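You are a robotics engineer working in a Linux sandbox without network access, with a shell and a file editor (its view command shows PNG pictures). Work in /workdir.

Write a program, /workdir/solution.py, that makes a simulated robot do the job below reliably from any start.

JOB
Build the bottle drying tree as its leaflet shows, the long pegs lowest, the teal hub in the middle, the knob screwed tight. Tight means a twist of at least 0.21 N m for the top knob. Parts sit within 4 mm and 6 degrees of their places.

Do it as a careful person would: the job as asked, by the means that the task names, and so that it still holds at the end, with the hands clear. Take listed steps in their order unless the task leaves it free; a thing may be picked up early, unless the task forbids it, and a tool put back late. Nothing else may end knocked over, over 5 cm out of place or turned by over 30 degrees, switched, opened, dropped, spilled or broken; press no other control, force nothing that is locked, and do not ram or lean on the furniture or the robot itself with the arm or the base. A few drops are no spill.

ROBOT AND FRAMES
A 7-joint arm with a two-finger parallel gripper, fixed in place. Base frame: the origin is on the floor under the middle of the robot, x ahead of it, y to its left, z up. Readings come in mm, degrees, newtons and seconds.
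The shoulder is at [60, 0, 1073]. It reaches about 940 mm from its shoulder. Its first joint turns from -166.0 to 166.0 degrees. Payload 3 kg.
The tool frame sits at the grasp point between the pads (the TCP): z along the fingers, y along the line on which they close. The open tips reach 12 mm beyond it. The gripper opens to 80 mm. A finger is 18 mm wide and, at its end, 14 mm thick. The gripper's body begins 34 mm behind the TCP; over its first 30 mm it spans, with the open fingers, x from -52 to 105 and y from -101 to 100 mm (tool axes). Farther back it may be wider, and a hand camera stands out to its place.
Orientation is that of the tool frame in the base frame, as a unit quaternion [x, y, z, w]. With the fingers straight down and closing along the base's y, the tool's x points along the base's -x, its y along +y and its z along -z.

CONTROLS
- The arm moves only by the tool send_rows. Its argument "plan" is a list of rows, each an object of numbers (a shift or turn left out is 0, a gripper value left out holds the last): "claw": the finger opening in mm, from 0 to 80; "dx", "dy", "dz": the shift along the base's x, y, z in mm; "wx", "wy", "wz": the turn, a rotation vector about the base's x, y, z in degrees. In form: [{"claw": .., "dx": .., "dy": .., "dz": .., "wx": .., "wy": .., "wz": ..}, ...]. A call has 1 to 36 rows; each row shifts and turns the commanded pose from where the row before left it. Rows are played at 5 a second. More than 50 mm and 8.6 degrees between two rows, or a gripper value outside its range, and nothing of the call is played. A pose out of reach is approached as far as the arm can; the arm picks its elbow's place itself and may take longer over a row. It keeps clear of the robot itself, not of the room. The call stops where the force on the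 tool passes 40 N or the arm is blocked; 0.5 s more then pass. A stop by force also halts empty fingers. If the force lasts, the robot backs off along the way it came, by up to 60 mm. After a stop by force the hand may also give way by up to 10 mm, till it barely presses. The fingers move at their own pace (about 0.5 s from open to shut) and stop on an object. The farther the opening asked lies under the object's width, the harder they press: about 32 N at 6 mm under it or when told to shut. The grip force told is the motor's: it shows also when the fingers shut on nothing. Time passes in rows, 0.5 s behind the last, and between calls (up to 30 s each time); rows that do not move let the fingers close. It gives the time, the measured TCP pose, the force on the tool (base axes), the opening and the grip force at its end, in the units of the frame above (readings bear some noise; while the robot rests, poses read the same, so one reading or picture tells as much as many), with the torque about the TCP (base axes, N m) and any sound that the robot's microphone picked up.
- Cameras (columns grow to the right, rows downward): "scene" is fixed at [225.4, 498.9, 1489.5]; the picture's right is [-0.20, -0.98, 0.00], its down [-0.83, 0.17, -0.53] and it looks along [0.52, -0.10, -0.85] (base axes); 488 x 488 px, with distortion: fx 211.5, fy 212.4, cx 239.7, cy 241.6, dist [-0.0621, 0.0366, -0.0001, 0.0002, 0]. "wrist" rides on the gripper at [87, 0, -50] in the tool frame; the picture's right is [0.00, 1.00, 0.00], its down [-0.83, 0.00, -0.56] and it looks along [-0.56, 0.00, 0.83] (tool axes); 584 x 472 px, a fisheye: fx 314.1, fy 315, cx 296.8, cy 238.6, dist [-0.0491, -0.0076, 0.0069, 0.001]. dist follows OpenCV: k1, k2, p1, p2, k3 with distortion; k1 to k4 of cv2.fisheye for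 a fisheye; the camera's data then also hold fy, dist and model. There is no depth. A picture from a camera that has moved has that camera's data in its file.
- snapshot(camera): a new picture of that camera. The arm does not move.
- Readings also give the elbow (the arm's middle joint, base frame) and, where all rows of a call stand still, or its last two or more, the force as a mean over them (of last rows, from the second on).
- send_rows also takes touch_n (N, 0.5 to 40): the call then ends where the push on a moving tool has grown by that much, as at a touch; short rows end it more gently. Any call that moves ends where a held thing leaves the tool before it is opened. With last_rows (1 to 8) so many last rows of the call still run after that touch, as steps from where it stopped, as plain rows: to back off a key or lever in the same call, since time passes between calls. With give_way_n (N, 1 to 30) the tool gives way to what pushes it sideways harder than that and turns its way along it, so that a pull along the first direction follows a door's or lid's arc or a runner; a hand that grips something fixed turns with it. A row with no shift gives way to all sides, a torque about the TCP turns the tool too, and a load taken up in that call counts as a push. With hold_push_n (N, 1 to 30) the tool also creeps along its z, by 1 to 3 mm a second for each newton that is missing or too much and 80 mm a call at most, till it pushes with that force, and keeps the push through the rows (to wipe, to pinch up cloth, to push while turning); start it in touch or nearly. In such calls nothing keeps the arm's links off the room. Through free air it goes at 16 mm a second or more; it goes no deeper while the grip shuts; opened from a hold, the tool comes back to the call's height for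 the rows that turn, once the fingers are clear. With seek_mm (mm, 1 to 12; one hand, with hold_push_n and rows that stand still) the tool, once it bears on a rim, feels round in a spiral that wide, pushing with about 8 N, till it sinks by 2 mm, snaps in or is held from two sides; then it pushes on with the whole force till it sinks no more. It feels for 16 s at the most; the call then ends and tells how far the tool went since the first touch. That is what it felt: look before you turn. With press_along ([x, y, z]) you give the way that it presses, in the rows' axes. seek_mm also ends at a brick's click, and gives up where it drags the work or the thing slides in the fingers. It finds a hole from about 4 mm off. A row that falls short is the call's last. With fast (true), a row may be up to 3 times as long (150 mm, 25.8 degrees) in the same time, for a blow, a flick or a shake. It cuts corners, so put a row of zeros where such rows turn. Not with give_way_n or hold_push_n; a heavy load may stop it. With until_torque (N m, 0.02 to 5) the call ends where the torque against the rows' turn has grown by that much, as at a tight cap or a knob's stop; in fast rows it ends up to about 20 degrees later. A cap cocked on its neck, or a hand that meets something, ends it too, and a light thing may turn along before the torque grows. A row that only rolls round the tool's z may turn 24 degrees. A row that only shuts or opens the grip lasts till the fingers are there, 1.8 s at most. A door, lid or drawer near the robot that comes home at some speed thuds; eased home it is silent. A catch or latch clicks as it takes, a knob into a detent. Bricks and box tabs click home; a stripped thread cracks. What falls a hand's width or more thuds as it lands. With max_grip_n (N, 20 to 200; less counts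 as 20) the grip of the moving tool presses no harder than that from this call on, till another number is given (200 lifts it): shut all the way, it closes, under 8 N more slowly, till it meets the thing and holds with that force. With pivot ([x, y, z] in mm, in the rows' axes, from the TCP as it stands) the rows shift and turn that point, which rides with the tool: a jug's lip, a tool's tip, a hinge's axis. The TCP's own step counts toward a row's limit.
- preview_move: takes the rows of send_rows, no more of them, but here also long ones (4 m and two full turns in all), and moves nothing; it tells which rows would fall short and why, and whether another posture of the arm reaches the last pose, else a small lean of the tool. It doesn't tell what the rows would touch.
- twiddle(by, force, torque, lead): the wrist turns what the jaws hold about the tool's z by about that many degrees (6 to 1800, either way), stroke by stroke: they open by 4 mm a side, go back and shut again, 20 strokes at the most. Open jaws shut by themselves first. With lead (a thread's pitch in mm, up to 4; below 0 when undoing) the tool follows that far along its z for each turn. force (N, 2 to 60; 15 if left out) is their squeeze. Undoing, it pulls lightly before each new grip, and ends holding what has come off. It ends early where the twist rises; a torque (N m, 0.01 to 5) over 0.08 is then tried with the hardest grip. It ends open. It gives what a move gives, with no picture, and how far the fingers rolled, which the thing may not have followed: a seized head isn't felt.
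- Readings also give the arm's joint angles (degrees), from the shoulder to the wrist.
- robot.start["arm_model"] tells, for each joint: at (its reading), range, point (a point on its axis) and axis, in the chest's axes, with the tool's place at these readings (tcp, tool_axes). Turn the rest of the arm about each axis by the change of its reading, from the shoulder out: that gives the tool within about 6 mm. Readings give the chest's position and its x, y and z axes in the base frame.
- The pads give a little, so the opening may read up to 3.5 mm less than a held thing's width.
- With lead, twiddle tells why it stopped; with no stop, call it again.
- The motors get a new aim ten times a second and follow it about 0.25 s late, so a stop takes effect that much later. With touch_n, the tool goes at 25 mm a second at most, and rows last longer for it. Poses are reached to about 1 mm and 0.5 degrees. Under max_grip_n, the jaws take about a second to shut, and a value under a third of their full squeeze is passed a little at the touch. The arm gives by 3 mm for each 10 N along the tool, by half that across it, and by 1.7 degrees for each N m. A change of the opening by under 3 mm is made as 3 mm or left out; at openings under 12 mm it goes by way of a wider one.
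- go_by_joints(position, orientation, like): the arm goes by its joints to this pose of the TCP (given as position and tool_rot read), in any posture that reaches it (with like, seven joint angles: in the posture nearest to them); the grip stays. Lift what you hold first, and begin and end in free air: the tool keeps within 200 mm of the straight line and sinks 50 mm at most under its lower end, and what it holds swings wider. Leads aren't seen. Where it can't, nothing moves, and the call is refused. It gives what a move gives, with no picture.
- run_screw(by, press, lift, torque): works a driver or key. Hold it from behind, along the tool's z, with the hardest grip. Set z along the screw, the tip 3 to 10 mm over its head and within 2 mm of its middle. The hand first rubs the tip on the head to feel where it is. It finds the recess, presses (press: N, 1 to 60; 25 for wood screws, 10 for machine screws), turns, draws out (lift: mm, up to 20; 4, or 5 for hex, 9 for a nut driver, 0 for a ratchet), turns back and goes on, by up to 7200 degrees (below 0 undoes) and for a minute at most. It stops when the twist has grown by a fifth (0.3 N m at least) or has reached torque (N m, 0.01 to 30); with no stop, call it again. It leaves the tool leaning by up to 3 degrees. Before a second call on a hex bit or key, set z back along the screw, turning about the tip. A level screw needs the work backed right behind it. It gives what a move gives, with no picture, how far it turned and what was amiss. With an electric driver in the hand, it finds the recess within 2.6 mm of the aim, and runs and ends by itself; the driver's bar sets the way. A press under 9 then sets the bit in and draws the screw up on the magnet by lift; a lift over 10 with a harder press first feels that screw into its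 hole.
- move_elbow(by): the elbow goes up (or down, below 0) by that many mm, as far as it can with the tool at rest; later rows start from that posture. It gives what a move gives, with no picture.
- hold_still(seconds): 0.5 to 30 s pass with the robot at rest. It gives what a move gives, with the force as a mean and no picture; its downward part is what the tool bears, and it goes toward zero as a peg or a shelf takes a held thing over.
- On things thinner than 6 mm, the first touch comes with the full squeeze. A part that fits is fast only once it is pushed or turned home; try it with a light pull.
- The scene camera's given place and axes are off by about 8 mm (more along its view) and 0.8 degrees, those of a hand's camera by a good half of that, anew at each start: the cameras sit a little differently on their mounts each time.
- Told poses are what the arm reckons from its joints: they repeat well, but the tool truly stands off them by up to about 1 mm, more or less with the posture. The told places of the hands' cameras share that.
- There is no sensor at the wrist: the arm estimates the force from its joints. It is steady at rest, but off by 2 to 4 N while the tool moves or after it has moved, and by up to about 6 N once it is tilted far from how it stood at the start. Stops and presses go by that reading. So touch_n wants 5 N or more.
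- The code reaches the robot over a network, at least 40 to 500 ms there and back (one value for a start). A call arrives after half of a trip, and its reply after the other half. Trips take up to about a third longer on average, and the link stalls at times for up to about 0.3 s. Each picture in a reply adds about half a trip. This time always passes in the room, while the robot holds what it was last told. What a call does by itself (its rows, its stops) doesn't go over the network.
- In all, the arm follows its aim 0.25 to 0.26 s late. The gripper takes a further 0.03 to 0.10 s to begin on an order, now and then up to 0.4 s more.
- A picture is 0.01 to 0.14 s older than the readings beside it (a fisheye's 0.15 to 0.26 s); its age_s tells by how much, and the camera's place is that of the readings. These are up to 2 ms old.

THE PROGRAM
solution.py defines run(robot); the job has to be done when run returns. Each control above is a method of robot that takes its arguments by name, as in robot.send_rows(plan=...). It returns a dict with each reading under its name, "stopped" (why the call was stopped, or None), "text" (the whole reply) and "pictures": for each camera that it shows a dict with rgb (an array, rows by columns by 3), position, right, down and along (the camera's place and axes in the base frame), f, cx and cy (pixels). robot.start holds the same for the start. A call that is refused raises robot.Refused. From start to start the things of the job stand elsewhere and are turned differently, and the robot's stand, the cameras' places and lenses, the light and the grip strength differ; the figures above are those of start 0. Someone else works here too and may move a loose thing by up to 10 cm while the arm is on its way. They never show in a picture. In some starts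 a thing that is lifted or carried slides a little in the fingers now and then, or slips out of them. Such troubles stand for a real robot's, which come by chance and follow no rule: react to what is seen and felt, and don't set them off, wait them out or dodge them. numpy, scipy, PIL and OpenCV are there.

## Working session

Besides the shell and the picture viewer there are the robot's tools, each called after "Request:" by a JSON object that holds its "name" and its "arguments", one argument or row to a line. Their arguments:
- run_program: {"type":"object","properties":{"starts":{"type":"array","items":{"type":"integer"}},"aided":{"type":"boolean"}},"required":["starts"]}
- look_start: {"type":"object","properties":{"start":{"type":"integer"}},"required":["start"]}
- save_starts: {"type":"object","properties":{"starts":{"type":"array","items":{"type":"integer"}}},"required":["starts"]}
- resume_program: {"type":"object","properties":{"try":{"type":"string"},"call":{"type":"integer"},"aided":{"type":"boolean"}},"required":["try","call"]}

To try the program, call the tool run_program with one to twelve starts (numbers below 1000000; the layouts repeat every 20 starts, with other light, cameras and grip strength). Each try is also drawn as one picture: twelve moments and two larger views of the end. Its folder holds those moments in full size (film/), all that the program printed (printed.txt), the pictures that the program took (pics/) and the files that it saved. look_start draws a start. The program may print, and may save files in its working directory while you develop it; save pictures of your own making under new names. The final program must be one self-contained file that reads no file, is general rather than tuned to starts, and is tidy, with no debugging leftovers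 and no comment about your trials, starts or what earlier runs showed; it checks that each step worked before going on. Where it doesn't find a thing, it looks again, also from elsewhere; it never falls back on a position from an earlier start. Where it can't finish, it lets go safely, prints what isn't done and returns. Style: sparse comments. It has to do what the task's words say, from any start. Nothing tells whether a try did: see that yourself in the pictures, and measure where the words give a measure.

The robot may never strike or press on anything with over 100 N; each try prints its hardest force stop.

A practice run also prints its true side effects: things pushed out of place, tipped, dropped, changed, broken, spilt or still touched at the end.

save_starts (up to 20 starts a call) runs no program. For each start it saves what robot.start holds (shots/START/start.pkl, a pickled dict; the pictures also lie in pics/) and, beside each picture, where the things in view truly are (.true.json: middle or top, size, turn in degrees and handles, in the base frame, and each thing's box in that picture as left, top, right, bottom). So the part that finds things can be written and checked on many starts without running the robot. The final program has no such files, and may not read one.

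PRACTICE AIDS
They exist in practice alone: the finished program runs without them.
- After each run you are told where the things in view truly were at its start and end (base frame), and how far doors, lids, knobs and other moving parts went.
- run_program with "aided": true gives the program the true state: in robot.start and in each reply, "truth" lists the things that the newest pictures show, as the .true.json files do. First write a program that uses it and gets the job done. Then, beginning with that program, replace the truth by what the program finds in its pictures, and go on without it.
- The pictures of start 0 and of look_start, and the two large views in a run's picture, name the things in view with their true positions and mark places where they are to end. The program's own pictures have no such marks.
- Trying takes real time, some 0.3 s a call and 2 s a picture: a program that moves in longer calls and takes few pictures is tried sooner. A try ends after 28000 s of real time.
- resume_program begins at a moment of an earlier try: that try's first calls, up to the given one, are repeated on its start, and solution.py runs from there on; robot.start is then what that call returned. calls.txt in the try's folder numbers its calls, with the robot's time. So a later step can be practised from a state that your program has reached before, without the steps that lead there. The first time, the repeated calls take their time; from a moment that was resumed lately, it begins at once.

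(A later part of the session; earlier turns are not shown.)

```bash
cd /workdir; ls; cat build.sh; wc -l src/*.py; cat src/a_base.py src/b_shapes.py src/c_vision.py
```

```text
a.txt
b.txt
build.sh
cal.pkl
dev_drop.py
dev_log.py
dev_survey.py
dv.py
explore_011.py
fake.py
fit.py
geo.py
lib.py
m1.py
m2.py
m3.py
mv.py
nt.sh
pics
runs
sheet.py
shots
solution.py
src
src_old
start0
t1.py
t10.py
t11.py
t12.py
t13.py
t14.py
t15.py
t16.py
t17.py
t18.py
t19.py
t2.py
t20.py
t21.py
t22.py
t23.py
t24.py
t25.py
t26.py
t27.py
t28.py
t29.py
t3.py
t30.py
t31.py
t32.py
t33.py
t34.py
t4.py
t5.py
t6.py
t7.py
t8.py
t9.py
tab.py
w8.py
#!/bin/sh
# build.sh [extra files]: src/*.py -> solution.py (extra files are appended for development only)
cd /workdir && cat src/[a-z]_*.py > lib.py && cat lib.py "$@" > solution.py && python3 -c "import solution"
  163 src/a_base.py
  186 src/b_shapes.py
  164 src/c_vision.py
  179 src/d_arm.py
  247 src/e_finding.py
  158 src/f_planning.py
  446 src/g_job.py
 1543 total
"""Builds the bottle drying tree: hubs onto the post, pegs into their sockets, the knob screwed tight.

Lengths are mm and angles degrees. Poses are 4 x 4 matrices; a part's origin is the middle of its foot
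and its z runs along its axis.
"""
from contextlib import contextmanager, suppress
from itertools import product

import cv2
import numpy as np
from scipy.spatial.distance import cdist
from scipy.spatial.transform import Rotation

X, Y, Z = np.eye(3)

BENCH = 762.0
HUB_RADIUS, HUB_HEIGHT, BORE = 18.0, 52.0, 7.5
SOCKET_LEAN, SOCKET_DEPTH, SOCKET_OUTER, SOCKET_INNER = 35.0, 24.0, 9.5, 7.3
SOCKET_MOUTH = np.array([39.25, 0.0, 31.0])
PEG_RADIUS, CAP_RADIUS, CAP_LENGTH = 6.0, 6.5, 14.0
KNOB_RADIUS, KNOB_HEIGHT, THREAD_LEAD = 15.0, 22.0, 1.25
DISH_RADIUS, DISH_HEIGHT, COLLAR, POST, POST_HEIGHT, STUD_TOP = 90.0, 20.0, 22.0, 7.0, 173.0, 190.0
RACK_HEIGHT = 25.0
LENGTH = {"white": HUB_HEIGHT, "teal": HUB_HEIGHT, "long": 125.0, "short": 90.0, "knob": KNOB_HEIGHT, "dish": STUD_TOP}
WIDTH = {"white": 2 * HUB_RADIUS, "teal": 2 * HUB_RADIUS, "long": 2 * PEG_RADIUS, "short": 2 * PEG_RADIUS,
         "knob": 2 * KNOB_RADIUS}
HUBS, PEGS = ("white", "teal"), ("long", "short")
NAME = {"white": "white hub", "teal": "teal hub", "long": "long peg", "short": "short peg", "knob": "knob"}
TIERS = ("white", "long"), ("teal", "short"), ("white", "short")


class Trouble(Exception):
    """A step did not work out."""


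# ---------------------------------------------------------------- geometry

def unit(v):
    v = np.asarray(v, float)
    return v / (np.linalg.norm(v, axis=-1, keepdims=True) + 1e-12)


def norm(v):
    return np.linalg.norm(v, axis=-1)


def turn(vector):
    return Rotation.from_rotvec(np.radians(vector)).as_matrix()


def turn_of(matrix):
    return np.degrees(Rotation.from_matrix(matrix).as_rotvec())


def pose(rot=np.eye(3), at=(0, 0, 0)):
    rot, at = np.asarray(rot, float), np.asarray(at, float)
    out = np.zeros(np.broadcast_shapes(rot.shape[:-2], at.shape[:-1]) + (4, 4))
    out[..., :3, :3], out[..., :3, 3], out[..., 3, 3] = rot, at, 1
    return out


def inverse(t):
    rot = np.swapaxes(t[..., :3, :3], -1, -2)
    return pose(rot, -(rot @ t[..., :3, 3:])[..., 0])


def carry(t, points):
    return points @ np.swapaxes(t[..., :3, :3], -1, -2) + t[..., None, :3, 3]


def shifted(t, by):
    return pose(t[..., :3, :3], t[..., :3, 3] + by)


def spin(angle):
    return pose(turn(np.multiply.outer(angle, Z)))


def turned_about(point, vector):
    return pose(at=point) @ pose(turn(vector)) @ pose(at=-point)


def angle_between(a, b):
    return np.degrees(np.arccos(np.clip(np.sum(unit(a) * unit(b), -1), -1, 1)))


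def heading(v):
    return np.degrees(np.arctan2(v[..., 1], v[..., 0]))


def upright(t, at):
    return shifted(spin(heading(t[:3, 0])), at)


def along(axis, at=(0, 0, 0)):
    axis = unit(axis)
    side = unit(np.cross(Y if abs(axis[1]) < 0.9 else X, axis))
    return pose(np.column_stack([side, np.cross(axis, side), axis]), at)


def fingers_down(yaw, pitch=0.0):
    """The tool's axes with its camera facing the heading yaw and the fingers tipped that way by pitch."""
    return turn(np.multiply.outer(yaw, Z)) @ turn(np.multiply.outer(180 - np.asarray(pitch, float), Y))


def between(a, b, shares):
    shares = np.asarray(shares, float)[:, None]
    rot = turn(shares * turn_of(b[:3, :3] @ a[:3, :3].T)) @ a[:3, :3]
    return pose(rot, a[:3, 3] + shares * (b[:3, 3] - a[:3, 3]))


def apart(a, b):
    return norm(a[:3, 3] - b[:3, 3]), norm(turn_of(a[:3, :3] @ b[:3, :3].T))


class Kinematics:
    """Joint angles for tool poses, with the elbow kept high."""

    def __init__(self, start):
        model = start["arm_model"]
        chest = pose(np.array(start["chest axes"]).T, start["chest position"])
        self.zero = np.array(model["at"])
        self.low, self.high = np.array(model["range"]).T
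        self.points = carry(chest, np.array(model["point"]))
        self.axes = unit(np.array(model["axis"]) @ chest[:3, :3].T)
        self.tool = pose(Rotation.from_quat(start["tool_rot"]).as_matrix(), start["position"])
        self.shoulder = self.points[0]

    def forward(self, q):
        t, points, axes = pose(at=np.zeros((len(q), 3))), [], []
        for i, (point, axis) in enumerate(zip(self.points, self.axes)):
            points.append(carry(t, point[None])[:, 0])
            axes.append(t[:, :3, :3] @ axis)
            rot = turn(np.outer(q[:, i] - self.zero[i], axis))
            t = t @ pose(rot, point - rot @ point)
        return t @ self.tool, np.stack(points, 1), np.stack(axes, 1)

    def seed(self, tools):
        wrist = tools[:, :3, 3] - 207 * tools[:, :3, 2] - self.shoulder
        q = np.tile([0.0, 10, 0, 115, 0, 55, 0], (len(tools), 1))
        q[:, 0] = heading(wrist)
        facing = self.forward(q)[0]
        relative = Rotation.from_matrix(np.swapaxes(facing[:, :3, :3], 1, 2) @ tools[:, :3, :3]).as_quat()
        roll = np.degrees(2 * np.arctan2(relative[:, 2], relative[:, 3]))
        middle = (self.low[6] + self.high[6]) / 2
        q[:, 6] = (roll - middle + 180) % 360 - 180 + middle
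        return q

    def solve(self, tools, q=None, rounds=22):
        """Joint angles, and how many degrees they keep from a limit or an awkward posture (< 0: no good)."""
        q = self.seed(tools) if q is None else np.array(q, float)
        free = [0, 1, 3, 4, 5, 6]
        for _ in range(rounds):
            now, points, axes = self.forward(q)
            miss = np.c_[tools[:, :3, 3] - now[:, :3, 3],
                         np.radians(turn_of(tools[:, :3, :3] @ np.swapaxes(now[:, :3, :3], 1, 2))) * 300]
            jac = np.concatenate([np.cross(axes, now[:, None, :3, 3] - points), axes * 300], 2)[:, free]
            step = np.linalg.solve(jac @ np.swapaxes(jac, 1, 2) + 150 * np.eye(6), jac @ miss[..., None])[..., 0]
            step = np.degrees(step)
            q[:, free] += step / np.maximum(1, abs(step).max(1, keepdims=True) / 20)
        spare = np.minimum(q - self.low, self.high - q).min(1)
        spare = np.min([spare - 8, q[:, 3] - 42, q[:, 5] - 16, 115 - abs(q[:, 4])], axis=0)
        return q, np.where(norm(miss) < 3, spare, -90.0)


# ---------------------------------------------------------------- shapes

def ring(centre, axis, radius):
    count = int(np.clip(2.5 * radius, 16, 72))
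    around = (np.arange(count)[:, None] + 0.5) * 2 * np.pi / count
    x, y = along(axis)[:3, :2].T
    return centre + radius * (np.cos(around) * x + np.sin(around) * y), np.cos(around) * y - np.sin(around) * x


def line(a, b, step=2.5):
    count = int(np.clip(norm(b - a) / step, 3, 36))
    return a + np.outer(np.linspace(0, 1, count + 2)[1:-1], b - a), np.tile(unit(b - a), (count, 1))


def corners(half, z):
    return np.array([[half, half, z], [-half, half, z], [-half, -half, z], [half, -half, z]])


def square(half, z):
    points = corners(half, z)
    return [line(points[i - 1], points[i], 2) for i in range(4)]


def joined(curves):
    return tuple(np.concatenate(column) for column in zip(*curves))


def socket_pose(kind, number):
    """Where a peg sits when it is home in that socket, in the hub's frame."""
    lean = turn(SOCKET_LEAN * Y)
    return spin(90.0 * number + 45 * (kind == "teal")) @ pose(lean, SOCKET_MOUTH - SOCKET_DEPTH * lean[:, 2])


class Shape:
    """A part's sharp edges, its round bodies (rods: two ends, two radii) and balls that cover it."""

    def __init__(self, edges, rods, solids=(), balls=None):
        self.edges, self.rods = joined(edges), rods
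        self.solids = [(a, b, min(radii)) for a, b, *radii in rods] + list(solids)
        self.balls = self.beads(self.solids) if balls is None else balls
        self.hull = np.vstack([0 * Z] + [ring(end, b - a, r)[0] for a, b, *radii in rods for end, r in zip((a, b), radii)])

    @staticmethod
    def beads(solids):
        return np.array([[*at, r] for a, b, r in solids if norm(b - a) > 0.7 * r for inset in [0.5 * r * unit(b - a)]
                         for at in np.linspace(a + inset, b - inset, int(norm(b - a) / r) + 1)])

    def outline(self, eye):
        curves = [self.edges]
        for a, b, at_a, at_b in self.rods:
            axis = unit(b - a)
            height = (eye - a) @ axis
            out = eye - a - axis * height
            near = (at_a + (at_b - at_a) * height / norm(b - a)) / norm(out)
            for side in (1, -1) if abs(near) < 1 else ():
                way = near * unit(out) + side * np.sqrt(1 - near ** 2) * np.cross(axis, unit(out))
                curves.append(line(a + at_a * way, b + at_b * way))
        return joined(curves)


def turned_shape(profile):
    """A round part from its (radius, height) profile."""
    rods = [(z0 * Z, z1 * Z, r0, r1) for (r0, z0), (r1, z1) in zip(profile, profile[1:]) if z1 > z0]
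    return Shape([ring(z * Z, Z, r) for r, z in profile], rods)


def hub_shape(kind):
    edges = [ring(HUB_HEIGHT * Z, Z, HUB_RADIUS), *square(BORE, HUB_HEIGHT)]
    rods = [(0 * Z, HUB_HEIGHT * Z, HUB_RADIUS, HUB_RADIUS)]
    for number in range(4):
        _, _, axis, foot = socket_pose(kind, number)[:3].T
        mouth = foot + SOCKET_DEPTH * axis
        edges += [ring(mouth, axis, SOCKET_OUTER), ring(mouth, axis, SOCKET_INNER)]
        rods.append((foot, mouth, SOCKET_OUTER, SOCKET_OUTER))
    return Shape(edges, rods)


def peg_shape(kind):
    top = LENGTH[kind]
    return turned_shape([(PEG_RADIUS - 1.5, 0), (PEG_RADIUS, 2), (PEG_RADIUS, top - CAP_LENGTH),
                         (CAP_RADIUS, top - CAP_LENGTH), (CAP_RADIUS, top - 4), (3.8, top)])


def knob_shape():
    shape = turned_shape([(KNOB_RADIUS, 2.8), (KNOB_RADIUS + 0.7, 14), (12.8, KNOB_HEIGHT - 2)])
    shape.edges = joined([ring(2.8 * Z, Z, KNOB_RADIUS), ring(2.8 * Z, Z, 4.5), ring((KNOB_HEIGHT - 2) * Z, Z, 12.8)])
    shape.balls = np.array([[0, 0, KNOB_HEIGHT / 2, KNOB_RADIUS + 1]])
    return shape


def dish_shape():
    edges = [ring(DISH_HEIGHT * Z, Z, DISH_RADIUS), ring(DISH_HEIGHT * Z, Z, DISH_RADIUS - 5), ring(COLLAR * Z, Z, 18.5),
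             ring(STUD_TOP * Z, Z, 3), *square(POST, POST_HEIGHT), *square(4.5, POST_HEIGHT + 3),
             *map(line, corners(POST, COLLAR), corners(POST, POST_HEIGHT))]
    stud = ((POST_HEIGHT + 3) * Z, (STUD_TOP - 1) * Z, 4.0, 4.0)
    rim = ring(10 * Z, Z, DISH_RADIUS - 9)[0][::2]
    balls = np.r_[np.c_[rim, np.full(len(rim), 11)], Shape.beads([(0 * Z, POST_HEIGHT * Z, 10.0), stud[:3]])]
    return Shape(edges, [stud], [(0 * Z, POST_HEIGHT * Z, POST)], balls)


SHAPES = {"dish": dish_shape(), "knob": knob_shape(), **{k: hub_shape(k) for k in HUBS}, **{k: peg_shape(k) for k in PEGS}}


def hand_boxes(opening):
    """Fingers (the first four), body, side box, camera and its strut as [low corner, high corner] in tool axes."""
    half = opening / 2
    fingers = [[[-9, half, -10], [9, half + 14, 12]], [[-10, half + 2, -34], [10, half + 26, -10]]]
    mirrored = [[[a[0], -b[1], a[2]], [b[0], -a[1], b[2]]] for a, b in fingers]
    body = [[[-22, -101, -60], [22, 101, -34]], [[-32, -101, -110], [32, 101, -60]], [[-53, -24, -90], [-22, 24, -42]]]
    return np.array(fingers + mirrored + body + [[[76, -20, -86], [114, 20, -42]], [[32, -9, -102], [90, 9, -60]]], float)


class Part:
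    """A thing at a pose; sunk is how much of its foot is hidden in a hole."""

    def __init__(self, kind, place, sunk=0.0, shape=None):
        self.kind, self.pose, self.sunk, self.shape = kind, place, sunk, shape or SHAPES[kind]

    def placed(self, place):
        return Part(self.kind, place, self.sunk, self.shape)

    @property
    def at(self):
        return self.pose[:3, 3]

    @property
    def axis(self):
        return self.pose[:3, 2]

    @property
    def top(self):
        return self.at + LENGTH[self.kind] * self.axis

    @property
    def middle(self):
        return (self.at + self.top) / 2

    @property
    def tilt(self):
        return angle_between(self.axis, Z)

    @property
    def lowest(self):
        return carry(self.pose, self.shape.hull)[..., 2].min(-1)

    @property
    def fallen(self):
        return self.tilt > 8 or abs(self.at[2] - BENCH) > 3

    def balls(self):
        return np.c_[carry(self.pose, self.shape.balls[:, :3]), self.shape.balls[:, 3]]

    def covers(self, points, eye, margin):
        """Which of the points lie behind this part, grown by the margin, as seen from the eye."""
        back = inverse(self.pose)
        points, eye = carry(back, points), carry(back, eye[None])[0]
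        ray, hidden = eye - points, np.zeros(len(points), bool)
        for a, b, radius in self.shape.solids:
            axis = unit(b - a)
            height, climb = (points - a) @ axis, ray @ axis + 1e-9
            start, run = points - a - np.outer(height, axis), ray - np.outer(climb, axis)
            size, mid = np.sum(run * run, 1) + 1e-9, -np.sum(start * run, 1)
            root = np.sqrt(np.maximum(mid ** 2 - size * (np.sum(start * start, 1) - (radius + margin) ** 2), 0))
            ends = np.sort([(-margin - height) / climb, (norm(b - a) + margin - height) / climb], axis=0)
            enter = np.maximum(np.maximum((mid - root) / size, ends[0]), 0)
            hidden |= np.minimum(np.minimum((mid + root) / size, ends[1]), 1) > enter
        return hidden


def seated_peg(level, hub, number):
    """A peg as it rests in its socket, sagging a little."""
    sag = turned_about(SOCKET_DEPTH * Z, 3 * Y)
    return Part(TIERS[level][1], hub.pose @ socket_pose(hub.kind, number) @ sag, SOCKET_DEPTH)


def assembly(base, parts):
    """The base and the parts on it as one rigid thing."""
    edges, rods, solids = [], [], []
    for part in [base, *parts]:
        place = inverse(base.pose) @ part.pose
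        edges.append((carry(place, part.shape.edges[0]), part.shape.edges[1] @ place[:3, :3].T))
        rods += [(*carry(place, np.array(rod[:2])), *rod[2:]) for rod in part.shape.rods]
        solids += [(*carry(place, np.array(solid[:2])), solid[2]) for solid in part.shape.solids[len(part.shape.rods):]]
    return Part(base.kind, base.pose, shape=Shape(edges, rods, solids))


# ---------------------------------------------------------------- pictures

MOUNT = pose(Rotation.from_euler("ZXY", [90, -34.2, 0], degrees=True).as_matrix(), [86.3, 0, -51.1])


def sample(image, pixels):
    flat = pixels.reshape(-1, 2).astype(np.float32)
    grid = np.resize(flat, (len(flat) // 1000 + 1, 1000, 2))
    values = cv2.remap(image, grid, None, cv2.INTER_LINEAR, borderMode=cv2.BORDER_REPLICATE)
    return values.reshape(-1, *image.shape[2:])[:len(flat)].reshape(*pixels.shape[:-1], *image.shape[2:])


def edge_field(image, floor):
    """Edge directions as doubled angles; the length runs from 0 (flat) to 1 (a clear edge)."""
    gx, gy = (cv2.Scharr(image, cv2.CV_32F, *order, scale=1 / 32) for order in ((1, 0), (0, 1)))
    power = np.sum(gx * gx + gy * gy, -1, keepdims=True)
    return np.stack([np.sum(gx * gx - gy * gy, -1), np.sum(2 * gx * gy, -1)], -1) / (power + floor ** 2)


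class View:
    """A picture of the wrist camera. The mount (camera in the tool frame) is shared by all views."""

    def __init__(self, picture, position, opening, mount):
        axes = Rotation.from_matrix(np.column_stack([picture[k] for k in ("right", "down", "along")])).as_matrix()
        self.tool, self.mount = pose(axes @ MOUNT[:3, :3].T, position), mount
        self.focal, self.centre = np.array([picture["f"], picture["fy"]]), np.array([picture["cx"], picture["cy"]])
        self.lens = np.r_[np.array(picture["dist"])[3::-1], 1]
        self.boxes = hand_boxes(opening + 3)[:5]
        self.image = cv2.GaussianBlur(np.asarray(picture["rgb"], np.float32), (0, 0), 0.7)
        self.logs = np.log(self.image + 25)
        self.size = np.array(self.image.shape[1::-1])
        self.grain = max(np.percentile(norm(np.diff(self.logs[40:300, 100:-100], axis=1)), 35), 0.004)
        self.fields = {0: edge_field(self.logs, 2 * self.grain)}

    @property
    def camera(self):
        return self.tool @ self.mount

    @property
    def eye(self):
        return self.camera[:3, 3]

    def project(self, points):
        local = (points - self.eye) @ self.camera[:3, :3]
        off = norm(local[..., :2])[..., None] + 1e-9
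        angle = np.minimum(np.arctan2(off, local[..., 2:]), 1.5)
        return self.centre + self.focal * local[..., :2] / off * angle * np.polyval(self.lens, angle ** 2)

    def rays(self, pixels):
        flat = (pixels - self.centre) / self.focal
        angle = bent = norm(flat)[..., None]
        for _ in range(5):
            angle = bent / np.polyval(self.lens, angle ** 2)
        return np.concatenate([unit(flat) * np.sin(angle), np.cos(angle)], -1) @ self.camera[:3, :3].T

    def sees(self, points, others=()):
        pixels = self.project(points)
        seen = np.all((pixels > 4) & (pixels < self.size - 5), -1) & (norm(pixels - self.centre) < 322)
        eye = self.mount[:3, 3]
        ray = carry(inverse(self.tool), points) - eye + 1e-9
        for box in self.boxes:
            low, high = (box[0] - eye) / ray, (box[1] - eye) / ray
            enter, leave = np.minimum(low, high).max(1), np.maximum(low, high).min(1)
            seen &= ~((enter < leave) & (leave > 0) & (enter < 0.985))
        for part in others:
            seen &= ~part.covers(points, self.eye, 1.0)
        return seen

    def mask(self, balls):
        """A picture that is 0 where the balls show and 1 elsewhere."""
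        mask = np.ones(self.image.shape[:2], np.float32)
        sizes = 1.15 * self.focal[0] * (balls[:, 3] + 3) / norm(balls[:, :3] - self.eye)
        for pixel, size in zip(self.project(balls[:, :3]).astype(int).tolist(), sizes):
            cv2.circle(mask, pixel, int(size), 0, -1)
        return mask

    def outline(self, part, others=()):
        points, tangents = part.shape.outline(carry(inverse(part.pose), self.eye[None])[0])
        bare = points[:, 2] >= part.sunk - 0.01
        points, tangents = carry(part.pose, points), tangents @ part.pose[:3, :3].T
        seen = bare & self.sees(points, others) & ~part.covers(points, self.eye, -0.3)
        return points[seen], tangents[seen]

    def trace(self, points, tangents):
        pixels = self.project(points)
        return pixels, unit(self.project(points + 0.1 * tangents) - pixels)[..., ::-1] * [1, -1]

    def match(self, points, tangents, blur=0):
        """For each point of an outline: near 1 where the picture has an edge that runs the same way."""
        pixels, normal = self.trace(points, tangents)
        if blur not in self.fields:
            self.fields[blur] = cv2.GaussianBlur(self.fields[0], (0, 0), blur)
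        field = sample(self.fields[blur], pixels)
        x, y = np.moveaxis(normal, -1, 0)
        return field[..., 0] * (x * x - y * y) + field[..., 1] * 2 * x * y

    def nearest_edges(self, points, tangents, reach):
        """The way across each outline point, how far (pixels) the edge lies that way, and a weight."""
        pixels, normal = self.trace(points, tangents)
        steps = np.arange(-reach - 1, reach + 1.01, 0.5)
        across = pixels[:, None] + normal[:, None] * steps[:, None]
        sideways = normal[:, None, ::-1] * [1, -1]
        profile = np.mean([sample(self.image, across + k * sideways) for k in (-1.2, 0, 1.2)], axis=0)
        slope = norm((profile[:, 2:] - profile[:, :-2]) / (profile.mean(1, keepdims=True) + 25))
        left, mid, right, steps = slope[:, :-2], slope[:, 1:-1], slope[:, 2:], steps[2:-2]
        merit = (mid >= left) * (mid > right) * np.sqrt(mid) * np.exp(-0.6 * (steps / reach) ** 2)
        rows, best = np.arange(len(points)), merit.argmax(1)
        left, mid, right = left[rows, best], mid[rows, best], right[rows, best]
        offset = steps[best] + 0.25 * np.clip((left - right) / np.minimum(left - 2 * mid + right, -1e-9), -2, 2)
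        return normal, offset, np.clip((mid / self.grain - 1) / 3, 0, 1) * (merit[rows, best] > 0)

    def tint(self, points):
        """Log ratios red to green and blue to green."""
        colour = np.log(sample(self.image, self.project(points)) + 6)
        return colour[..., [0, 2]] - colour[..., [1]]


def support(part, views, others=()):
    """How well the pictures bear out the part's outline, from 0 to 1."""
    marks = np.concatenate([view.match(*view.outline(part, others)) for view in views])
    return marks.sum() / max(len(marks), 25)


def nudged(frame, change):
    return frame @ pose(turn(change[3:]), change[:3])


def fit(part, views, slack, reaches, others=(), frame=None, expected=None, mount_slack=None):
    """The part moved onto the pictures' edges.

    slack says how far it may shift along and turn about the axes of frame (its own, if none is given) from
    the expected pose. With mount_slack the camera's mount is corrected as well.
    """
    expected = part.pose if expected is None else expected
    frame = expected if frame is None else frame
    inner, mount = inverse(frame) @ expected, views[0].mount.copy()
    offset = inverse(frame) @ part.pose @ inverse(inner)
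    change = np.r_[offset[:3, 3], turn_of(offset[:3, :3]), np.zeros(6)]
    prior = np.diag(1 / np.r_[slack, mount_slack or [1e-4] * 6] ** 2)
    for reach in reaches:
        moved = nudged(frame, change[:6])
        part, rows = part.placed(moved @ inner), []
        for view in views:
            points, tangents = view.outline(part, others)
            if len(points) < 5:
                continue
            normal, miss, weight = view.nearest_edges(points, tangents, reach)
            pixels, camera = view.project(points), view.camera[:3, :3]
            pull = np.stack([np.sum((view.project(points + 0.01 * e) - pixels) * normal, 1) for e in (X, Y, Z)], 1) * 100
            rows.append((np.c_[pull @ frame[:3, :3], np.radians(np.cross(points - moved[:3, 3], pull)) @ frame[:3, :3],
                               -pull @ camera, -np.radians(np.cross(points - view.eye, pull)) @ camera], miss, weight))
        if not rows:
            break
        jac, miss, weight = joined(rows)
        step = np.zeros(12)
        for share in (0.6, 0.4, 0.3, 0.2, 0.2):
            trust = weight / (1 + ((miss - jac @ step) / max(share * reach, 0.4)) ** 2)
            step = np.linalg.solve(prior + jac.T @ (jac * trust[:, None]), jac.T @ (trust * miss) - prior @ change)
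        change += step
        if mount_slack:
            views[0].mount[:] = nudged(mount, change[6:])
    return part.placed(nudged(frame, change[:6]) @ inner)
```

```bash
cd /workdir; cat src/d_arm.py src/e_finding.py
```

```text
# ---------------------------------------------------------------- moving

class Room:
    """The things on the bench. origin is where the base first stood; back points from there to the leaflet."""

    def __init__(self):
        self.origin = self.back = self.dish = self.knob = None
        self.loose, self.hubs, self.pegs = [], [], {}
        self.holes, self.planned = [], []

    @property
    def tree(self):
        return [part for part in (self.dish, *self.hubs, *self.pegs.values(), self.knob) if part]

    @property
    def parts(self):
        return self.tree + self.loose + self.planned

    @contextmanager
    def foreseen(self, tiers):
        """For the time being, counts that many tiers as built."""
        for level, (kind, _) in enumerate(TIERS[:tiers]):
            hub = Part(kind, shifted(self.dish.pose, (COLLAR + level * HUB_HEIGHT) * Z))
            self.planned += [hub] + [seated_peg(level, hub, number) for number in range(4)]
        try:
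            yield
        finally:
            self.planned = []

    def around(self, part):
        return [other for other in self.parts if other is not part and norm(other.at - part.at) < 190]

    def spot(self, right, back):
        return self.origin + right * np.cross(self.back, Z) + back * self.back

    def height_over(self, points, floor):
        """Distance above the floor level and in front of the leaflet, which leans behind the dish."""
        if self.origin is None:
            return points[..., 2] - BENCH - STUD_TOP - 20
        offset = points - self.origin
        leaflet = (118 - offset @ self.back) * 0.87 + offset[..., 2] * 0.49
        return np.minimum(offset[..., 2] - floor, leaflet)

    def balls(self, skip=()):
        racks = np.reshape([[*(hole.at + 10 * Z), 26] for hole in self.holes], (-1, 4))
        return np.vstack([racks] + [part.balls() for part in self.parts if part not in skip])

    def clearance(self, tools, joints, opening, held=None, skip=()):
        """Free room round hand, wrist and the held part (given in tool axes) at each pose; at most 40."""
        boxes, balls = hand_boxes(opening), self.balls(skip)
        tips = np.array([[x, y, z] for box in boxes for x in box[:, 0] for y in box[:, 1] for z in box[:, 2]])
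        free = self.height_over(carry(tools, tips), np.repeat([-14] * 4 + [5] * 5, 8)).min(1)
        links = np.concatenate([carry(tools, np.outer([-135, -175, -215], Z)),
                                joints[:, 5:6] + np.array([[0], [0.2], [0.4]]) * (joints[:, 3:4] - joints[:, 5:6])], 1)
        round_bits = [(links, np.array([52, 55, 55, 75, 75, 75]))]
        if held:
            round_bits.append((carry(tools, held.balls()[:, :3]), held.balls()[:, 3]))
        for centres, radii in round_bits:
            free = np.minimum(free, (self.height_over(centres, 0) - radii).min(1))
            for centre, radius in zip(np.swapaxes(centres, 0, 1), radii):
                free = np.minimum(free, (cdist(centre, balls[:, :3]) - balls[:, 3] - radius).min(1, initial=40))
        near = cdist(tools[:, :3, 3], balls[:, :3]).min(0) < 220
        local = carry(inverse(tools), balls[near, :3]).astype(np.float32)
        for low, high in boxes.astype(np.float32):
            outside = np.maximum(np.maximum(low - local, local - high), 0)
            free = np.minimum(free, (np.sqrt(np.einsum("...i,...i", outside, outside)) - balls[near, 3]).min(1, initial=40))
        return free


class Arm:
    def __init__(self, robot, room):
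        self.robot, self.room, self.kinematics = robot, room, Kinematics(robot.start)
        self.mount = MOUNT.copy()
        self.held, self.lost_at, self.wary = None, None, False
        self.read(robot.start)

    def read(self, reply):
        self.reply = reply
        self.tool = pose(Rotation.from_quat(reply["tool_rot"]).as_matrix(), reply["position"])
        self.gap, self.joints = reply["finger_gap"], np.array(reply["joint angles"])
        if self.held and self.gap < WIDTH[self.held.kind] - 6:
            kind, self.held, self.lost_at = self.held.kind, None, self.tool[:3, 3]
            raise Trouble(f"the {NAME[kind]} slipped out of the fingers")
        return reply

    def view(self):
        picture = self.robot.snapshot(camera="wrist")["pictures"]["wrist"]
        view = View(picture, self.tool[:3, 3], self.gap, self.mount)
        self.tool = view.tool
        return view

    def rate(self, tools, opening, held=None, skip=(), q=None):
        """Joint angles, spare degrees and clearance for each pose."""
        q, spare = self.kinematics.solve(tools, q)
        free, good = np.full(len(tools), -50.0), spare > 0
        if good.any():
            free[good] = self.room.clearance(tools[good], self.kinematics.forward(q[good])[1], opening, held, skip)
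        return q, spare, free

    def follow(self, path, claw=None, **options):
        """Plays the poses as rows. Returns why it stopped, or None."""
        before = np.concatenate([self.tool[None], path[:-1]])
        moves = np.c_[path[:, :3, 3] - before[:, :3, 3], turn_of(path[:, :3, :3] @ np.swapaxes(before[:, :3, :3], 1, 2))]
        rows = [dict(zip(("dx", "dy", "dz", "wx", "wy", "wz"), move.tolist())) for move in moves]
        if claw is not None:
            rows[0]["claw"] = float(claw)
        for first in range(0, len(rows), 36):
            if self.read(self.robot.send_rows(plan=rows[first:first + 36], **options))["stopped"]:
                return self.reply["stopped"]
        return None

    @staticmethod
    def paced(path, step):
        """The way through these poses in rows that start and end gently."""
        cost = np.cumsum([0] + [max(d / step, a / 7, 1e-6) for d, a in map(apart, path, path[1:])])
        count = int(cost[-1]) + 1
        speed = np.minimum(1, np.minimum(np.arange(count + 2) + 1, np.arange(count + 2, 0, -1)) / 2.5)
        marks = np.interp(np.cumsum(speed) / speed.sum() * cost[-1], cost, np.arange(len(path)))
        legs = np.minimum(marks.astype(int), len(path) - 2)
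        return np.array([between(path[i], path[i + 1], [m - i])[0] for i, m in zip(legs, marks)] + [path[-1]])

    def move(self, *goals, step=25, claw=None, **options):
        return self.follow(self.paced([self.tool, *goals], step), claw, **options)

    def grip(self, opening, **options):
        self.follow(self.tool[None], opening, **options)

    def route(self, goal, opening):
        """The lowest way to the goal that keeps clear of everything, or else the roomiest."""
        best, shares, stops = (-np.inf, None), np.linspace(0, 1, 30), np.array([self.tool, goal])
        outward = (stops[:, :3, 3] - (self.room.dish.at if self.room.dish else 0)) * [1, 1, 0]
        outward = unit(outward) * (norm(outward) < 230)[:, None]
        for out, rise, draw_in in product((0, 70), (0, 50, 100, 150, 200, 260, 330)[3 * self.wary:], (0, 0.15)):
            bends, heights = shifted(stops, out * outward), stops[:, 2, 3]
            ends = shifted(bends, np.outer(np.maximum(heights.min() + rise - heights, 0), Z)
                           + draw_in * (self.kinematics.shoulder - bends[:, :3, 3]) * [1, 1, 0])
            q = self.kinematics.seed(ends)
            q[0] = self.joints * [1, 1, 0, 1, 1, 1, 1]
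            q = self.kinematics.solve(ends, q)[0]
            swing = q[0] + np.outer(shares, q[1] - q[0])
            up, down = (np.concatenate([between(stop, bend, shares[:-1:8]), between(bend, end, shares[:-1:3])])
                        for stop, bend, end in zip(stops, bends, ends))
            path = np.concatenate([up, self.kinematics.forward(swing)[0], down[::-1]])
            q, spare = self.kinematics.solve(path, np.r_[[q[0]] * len(up), swing, [q[1]] * len(down)], 8)
            free = self.room.clearance(path, self.kinematics.forward(q)[1], opening, self.held)
            wanted = np.minimum(25, np.min([free[i] - 1 + 0.15 * norm(path[:, :3, 3] - path[i, :3, 3]) for i in (0, -1)], 0))
            merit = min((free - wanted).min(), (spare - min(spare[0], spare[-1], 0) + 3).min())
            if merit >= 0:
                return path
            best = max(best, (merit, path), key=lambda pair: pair[0])
        if best[0] < -12:
            raise Trouble("no clear way for the arm")
        return best[1]

    def travel(self, goal, claw=None):
        if abs(self.joints[2]) > 20:
            self.read(self.robot.move_elbow(by=150))
        path = self.route(goal, self.gap if claw is None else max(claw, self.gap))
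        stopped = self.follow(self.paced(list(path), 32), claw)
        if not stopped and apart(self.tool, goal)[0] > 2:
            stopped = self.move(goal)
        self.wary = bool(stopped) or max(apart(self.tool, goal)) > 5
        if self.wary:
            raise Trouble("the arm was held up on its way")

    def look_at(self, target, distance, yaw=0.0, pitch=0.0):
        """A view of the target from about that direction; at yaw 0 the camera faces the back of the bench."""
        wishes = np.array([(y, p, d) for y in range(-90, 91, 15) for p in range(-45, 31, 7) for d in (1, 1.2, 1.5)], float)
        rot = fingers_down(heading(self.room.back) + yaw + wishes[:, 0], pitch + 3 + wishes[:, 1])
        tools = pose(rot, target - rot @ self.mount[:3, 3] - distance * wishes[:, 2:] * (rot @ self.mount[:3, 2]))
        _, spare, free = self.rate(tools, 80, self.held)
        cost = abs(wishes[:, 0]) / 2 + abs(wishes[:, 1] + 3) + 50 * wishes[:, 2] + np.maximum(12 - spare, 0)
        cost[(spare < 0) | (free < 20)] = np.inf
        if np.isinf(cost.min()):
            raise Trouble("no place to look from")
        self.travel(tools[cost.argmin()], None if self.held else 80)
        return self.view()


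# ---------------------------------------------------------------- finding things

STANDING = [6, 6, 0.4, 0.1, 0.1, 8]
RESTING = {"white": (0, 64, 127, 180), "teal": (0, 64, 127, 180), "knob": (0, 90, 180), "long": (90,), "short": (90,)}


def level_grid(middle, half_size, height, cell):
    steps = np.arange(-half_size, half_size, cell)
    x, y = np.meshgrid(middle[0] + steps, middle[1] + steps)
    return np.dstack([x, y, np.full_like(x, height)])


def peaks(score, grid, count, spacing):
    score, found = score.copy(), []
    while len(found) < count and score.max() > 0:
        best = np.unravel_index(score.argmax(), score.shape)
        found.append((grid[best], score[best]))
        score[norm(grid - grid[best]) < spacing] = 0
    return found


def seen_on(view, grid):
    coarse = grid[::4, ::4]
    seen = view.sees(coarse.reshape(-1, 3)).reshape(coarse.shape[:2])
    return cv2.resize(seen.astype(np.float32), grid.shape[1::-1], interpolation=cv2.INTER_NEAREST)


def ring_score(views, grid, radius, width):
    """How much each place of a level grid looks like the middle of a circle."""
    cell = norm(grid[0, 1] - grid[0, 0])
    x, y = np.moveaxis(level_grid((0, 0), cell * (int((radius + 3 * width) / cell) + 0.5), 0, cell), -1, 0)[:2] + cell / 2
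    band = np.exp(-0.5 * ((np.hypot(x, y) - radius) / width) ** 2)
    band, double = band / band.sum(), 2 * np.arctan2(y, x)
    total, weight = 0, 0.4
    for view in views:
        seen = seen_on(view, grid) * np.minimum(1, (330 / norm(grid - view.eye)) ** 2)
        field = edge_field(sample(view.logs, view.project(grid)), 2.5 * view.grain) * seen[..., None]
        total = total + sum(cv2.filter2D(field[..., i], -1, band * f(double)) for i, f in enumerate((np.cos, np.sin)))
        weight = weight + cv2.filter2D(seen, -1, band)
    return total / weight


def best_of(part, places, views, others=(), weights=1.0, blur=1.2):
    """Among poses near the part's own, the one whose outline suits the pictures best, and its score."""
    score, moves = np.zeros(len(places)), places @ inverse(part.pose)
    for view in views:
        points, tangents = view.outline(part, others)
        if len(points):
            score += view.match(carry(moves, points), tangents @ np.swapaxes(moves[:, :3, :3], 1, 2), blur).sum(1)
    score = np.maximum(score, 1) * weights
    return part.placed(places[score.argmax()]), score.max()


def lattice(*axes):
    return np.stack(np.meshgrid(*axes, indexing="ij"), -1).reshape(-1, len(axes)).astype(float)


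def settle(part, views, others=(), yaws=(0,), reach=4):
    """An upright part fitted near where it is thought to be."""
    steps = np.linspace(-reach, reach, 2 * int(reach / 1.5) + 1)
    tries = [best_of(turned, shifted(turned.pose, lattice(steps, steps, [0])), views, others)
             for yaw in yaws for turned in [part.placed(part.pose @ spin(yaw))]]
    return fit(max(tries, key=lambda pair: pair[1])[0], views, STANDING, (4, 3, 2, 2), others)


def find_dish(view, middle):
    grid = level_grid(middle, 420, BENCH + DISH_HEIGHT, 2)
    for at, score in peaks(ring_score([view], grid, DISH_RADIUS - 2, 2.5), grid, 1, 50):
        if score > 0.28:
            return Part("dish", pose(at=at - DISH_HEIGHT * Z))
    return None


def calibrate(dish, views):
    """Corrects the camera's mount and the dish's pose together, from views all round the post."""
    mount = views[0].mount

    def refined(start, place, slack, reaches):
        mount[:] = start
        found = dish.placed(upright(place, place[:3, 3] * [1, 1, 0] + BENCH * Z))
        found = fit(found, views, slack, reaches, mount_slack=[6, 6, 6, 0.6, 0.6, 0.6])
        return support(found, views), found, mount.copy()

    def best(starts, slack=STANDING, reaches=(5, 4, 3, 3, 2, 2)):
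        return max((refined(*start, slack, reaches) for start in starts), key=lambda result: result[0])

    _, dish, start = best([(MOUNT, shifted(spin(yaw), dish.at)) for yaw in range(0, 90, 15)],
                          [10, 10, 0.5, 0.02, 0.02, 30], (14, 12, 10, 8, 6, 4))
    # A swing of the camera round the dish hardly shows on the rim, so several are tried.
    pivot = np.mean([norm(view.eye - dish.at) for view in views]) * Z
    for axis, angles in ((X, np.arange(-2, 2.1, 0.4)), (Y, (-0.8, -0.4, 0, 0.4, 0.8)), (X, (-0.3, 0, 0.3))):
        quality, dish, start = best([(start @ turned_about(pivot, angle * axis), dish.pose) for angle in angles])
    mount[:] = start
    return dish, quality


def board_tint(views, dish):
    spots = np.vstack([ring(dish.at, Z, radius)[0] for radius in (100, 110, 120, 135, 150)])
    return np.median(np.vstack([view.tint(spots[view.sees(spots)]) for view in views]), 0)


def colour_share(kind, views, points, board, seen):
    """The share of the views in which each point has the colour of that kind of part (a peg's cap)."""
    total = weight = 0
    for view, counts in zip(views, seen):
        red, blue = np.moveaxis(view.tint(points) - board, -1, 0)
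        strength = {"long": blue - 0.5, "short": -blue - 0.25, "white": np.minimum(blue + 0.02, red + 0.55)}
        total = total + counts * np.clip(strength.get(kind, -red - 0.35) / 0.25, 0, 1)
        weight = weight + counts
    return total / np.maximum(weight, 1e-3)


def coloured(part, views, board, others=()):
    """How much of what shows of a part (of a peg: its cap) has the colour it should have."""
    below, radius = {"white": (9, 11), "teal": (9, 11), "knob": (11, 8)}.get(part.kind, (7.5, 4))
    points = np.vstack([ring(part.top - below * part.axis, axis, radius)[0] for axis in (X, Y, Z)])
    seen = [view.sees(points, others) for view in views]
    return colour_share(part.kind, views, points, board, seen).sum() / max(np.any(seen, 0).sum(), 10)


def colour_spots(kind, views, grid, board, count, masks=None):
    """Places of a level grid where the views agree on a patch of that kind's colour and size."""
    seen = [seen_on(view, grid) * np.minimum(330 / norm(grid - view.eye), 1.2) ** 2 for view in views]
    if masks:
        seen = [counts * sample(mask, view.project(grid)) for counts, mask, view in zip(seen, masks, views)]
    share = (colour_share(kind, views, grid, board, seen) ** 2).astype(np.float32)
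    if masks:
        share *= 1 - 0.55 ** sum(counts > 0.2 for counts in seen)
    size = {"white": 24, "teal": 24, "knob": KNOB_RADIUS}.get(kind, CAP_RADIUS) / norm(grid[0, 1] - grid[0, 0])
    return peaks(cv2.GaussianBlur(share, (0, 0), size / 2) - cv2.GaussianBlur(share, (0, 0), 1.5 * size), grid, count, 20)


def is_there(part, views, board, others=()):
    """Glare can bleach a peg's cap, so a clear outline makes up for a weak colour."""
    outline, colour = support(part, views, others), coloured(part, views, board, others)
    if part.kind in PEGS:
        return outline > 0.22 and colour > (0.15 if outline > 0.45 else 0.45)
    return outline > 0.38 and colour > 0.45


def refit(part, views, others):
    """The part fitted close to where it is thought to stand, lie or sit."""
    if not part.fallen:
        return settle(part, views, others, (-6, 0, 6) if part.kind in HUBS else (0,), 6)
    if part.kind in PEGS:
        return fit(part, views, [1, 1, 3, 2, 2, 0.01], (6, 4, 3, 2, 2), others)
    return fit(part, views, [0.7, 0.7, 2, 0.3, 0.3, 2.5 if part.kind in HUBS else 0.01], (5, 4, 3, 2, 2), others)


def find_standing(kind, views, room, board):
    """Upright parts of a kind that stand apart from those the room knows, the clearest first."""
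    height = LENGTH[kind] - {"knob": 8, "long": 6, "short": 6}.get(kind, 0)
    grid = level_grid(room.spot(0, -50), 460, BENCH + height, 2)
    if kind in HUBS:
        spots = peaks(ring_score(views, grid, HUB_RADIUS, 1.5), grid, 8, 20)
    else:
        spots = colour_spots(kind, views, grid, board, 14)
    found = []
    for top, score in spots:
        part = Part(kind, pose(at=top - height * Z), RACK_HEIGHT * (kind in PEGS))
        taken = np.vstack([other.balls() for other in room.parts + found])
        crowded = (norm(taken[:, :3] - top) - taken[:, 3]).min() < (6 if kind in PEGS else 12)
        near = sorted((view for view in views if view.sees(top[None])[0]), key=lambda view: norm(view.eye - top))[:3]
        if score < (0.25 if kind in HUBS else 0.42) or crowded or not near or room.height_over(part.at, -99) < 0:
            continue
        part = settle(part, near, yaws=range(0, 90, 8) if kind in HUBS else (0,))
        if is_there(part, near, board):
            found.append(part)
    return found


def stray_spots(kind, views, room, board, grids, likely):
    """Where the kind's colour shows and no known thing accounts for it; first what is clear and near the likely place."""
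    balls = np.vstack([part.balls() for part in room.parts])
    if kind == "white":
        balls = np.vstack([balls, [[*at, 25] for radius in (25, 60) for at in ring(room.dish.at, Z, radius)[0][::4]]])
    masks, found = [view.mask(balls) for view in views], []
    spots = [spot for grid in grids for spot in colour_spots(kind, views, grid, board, 12, masks)]
    for at, score in sorted(spots, key=lambda spot: norm((spot[0] - likely)[:2]) / 1200 - spot[1]):
        if score > 0.15 and (at - room.origin) @ room.back < 150 and all(norm(at - other) > 45 for other in found):
            found.append(at)
    return found


def lying_ways(kind):
    """The ways in which a fallen part may be turned."""
    tilts, step = {"knob": (range(0, 181, 15), 15), "long": (range(15, 180, 15), 15), "short": (range(15, 180, 15), 15)}.get(
        kind, (RESTING[kind], 7.5))
    return [turn(yaw * Z) @ turn(tilt * Y) @ turn(45 * (kind == "white") * Z) for tilt in tilts
            for yaw in np.arange(0, 360 if tilt % 180 else 90 if kind in HUBS else 1, step)]


def find_fallen(kind, mark, views, board, others):
    """The part in any pose, with its colour's middle near the mark, or None."""
    anchor = (LENGTH[kind] - CAP_LENGTH / 2 if kind in PEGS else LENGTH[kind] / 2) * Z
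    if kind in PEGS:
        steps = np.arange(-7.5, 8, 2.5)
        changes = pose(turn(lattice(steps, steps, [0])))
    else:
        steps = np.arange(-3, 4) * (4 if kind in HUBS else 1.5)
        changes = pose(at=lattice(steps, steps, steps[1:-1]))
    tries = []
    for rot in lying_ways(kind):
        frame = pose(rot, mark)
        part = Part(kind, frame @ pose(at=-anchor))
        tries.append(best_of(part, frame @ changes @ pose(at=-anchor), views, blur=2.5))
    results, steps = [], np.arange(-3, 3.1, 1.5)
    for part, _ in sorted(tries, key=lambda pair: -pair[1])[:8]:
        part = best_of(part, shifted(part.pose, lattice(steps, steps, steps)), views, others)[0]
        part = fit(part, views, [4, 4, 4, 6, 6, 6], (6, 5, 4, 3, 2, 2), others, frame=part.pose @ pose(at=anchor))
        results.append((support(part, views, others), part))
    part = max(results, key=lambda result: result[0])[1]
    if part.tilt < 6:
        part = part.placed(upright(part.pose, part.at))
    elif kind not in HUBS:
        part = part.placed(pose(turn(heading(part.axis) * Z) @ turn(part.tilt * Y), part.at))
    return part if is_there(part, views, board, others) else None


def cap_score(kind, places, view, board):
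    """For each pose of a peg: near 1 where the cap's colour begins at its neck."""
    neck = LENGTH[kind] - CAP_LENGTH
    toward = unit(carry(inverse(places), view.eye[None])[..., 0, :] * [1, 1, 0])[..., None, :]
    points = np.outer(neck + np.array([2, 4, 6, -2.5, -5, -8]), Z) + PEG_RADIUS * toward
    share = colour_share(kind, [view], carry(places, points), board, [1.0])
    return share[..., :3].mean(-1) - share[..., 3:].mean(-1)


def find_in_hand(held, view, board):
    """The held part (in tool axes) where the picture shows it now, or None."""
    part, results = held.placed(view.tool @ held.pose), []
    far, wide = (40, 9) if held.kind in PEGS else (16, 7.5) if held.kind in HUBS else (10, 4.5)
    down, across, swing = lattice(np.arange(-6, far, 1.5), np.arange(-wide, wide + 1, 1.5), np.arange(-18, 19, 2)).T
    slid = pose(at=np.outer(-down, held.axis) + np.outer(across, np.cross(Y, held.axis)))
    places = view.tool @ pose(turn(np.outer(swing, Y))) @ slid @ held.pose
    weights = np.exp(-(across / 14) ** 2 - (swing / 40) ** 2)
    if held.kind in PEGS:
        weights *= 0.5 + np.maximum(cap_score(held.kind, places, view, board), 0)
    for start, slack, bonus in ((part, [0.7, 0.5, 0.7, 0.4, 0.4, 0.4], 0.1),
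                                (best_of(part, places, [view], weights=weights)[0], [3, 0.7, 3, 0.5, 3, 2], 0)):
        found = fit(start, [view], slack, (4, 3, 2, 2), frame=view.tool)
        colour = cap_score(held.kind, found.pose, view, board) if held.kind in PEGS else coloured(found, [view], board)
        results.append((support(found, [view]) + 0.2 * colour + bonus, found))
    quality, found = max(results, key=lambda result: result[0])
    return found.placed(inverse(view.tool) @ found.pose) if quality > 0.45 else None
```

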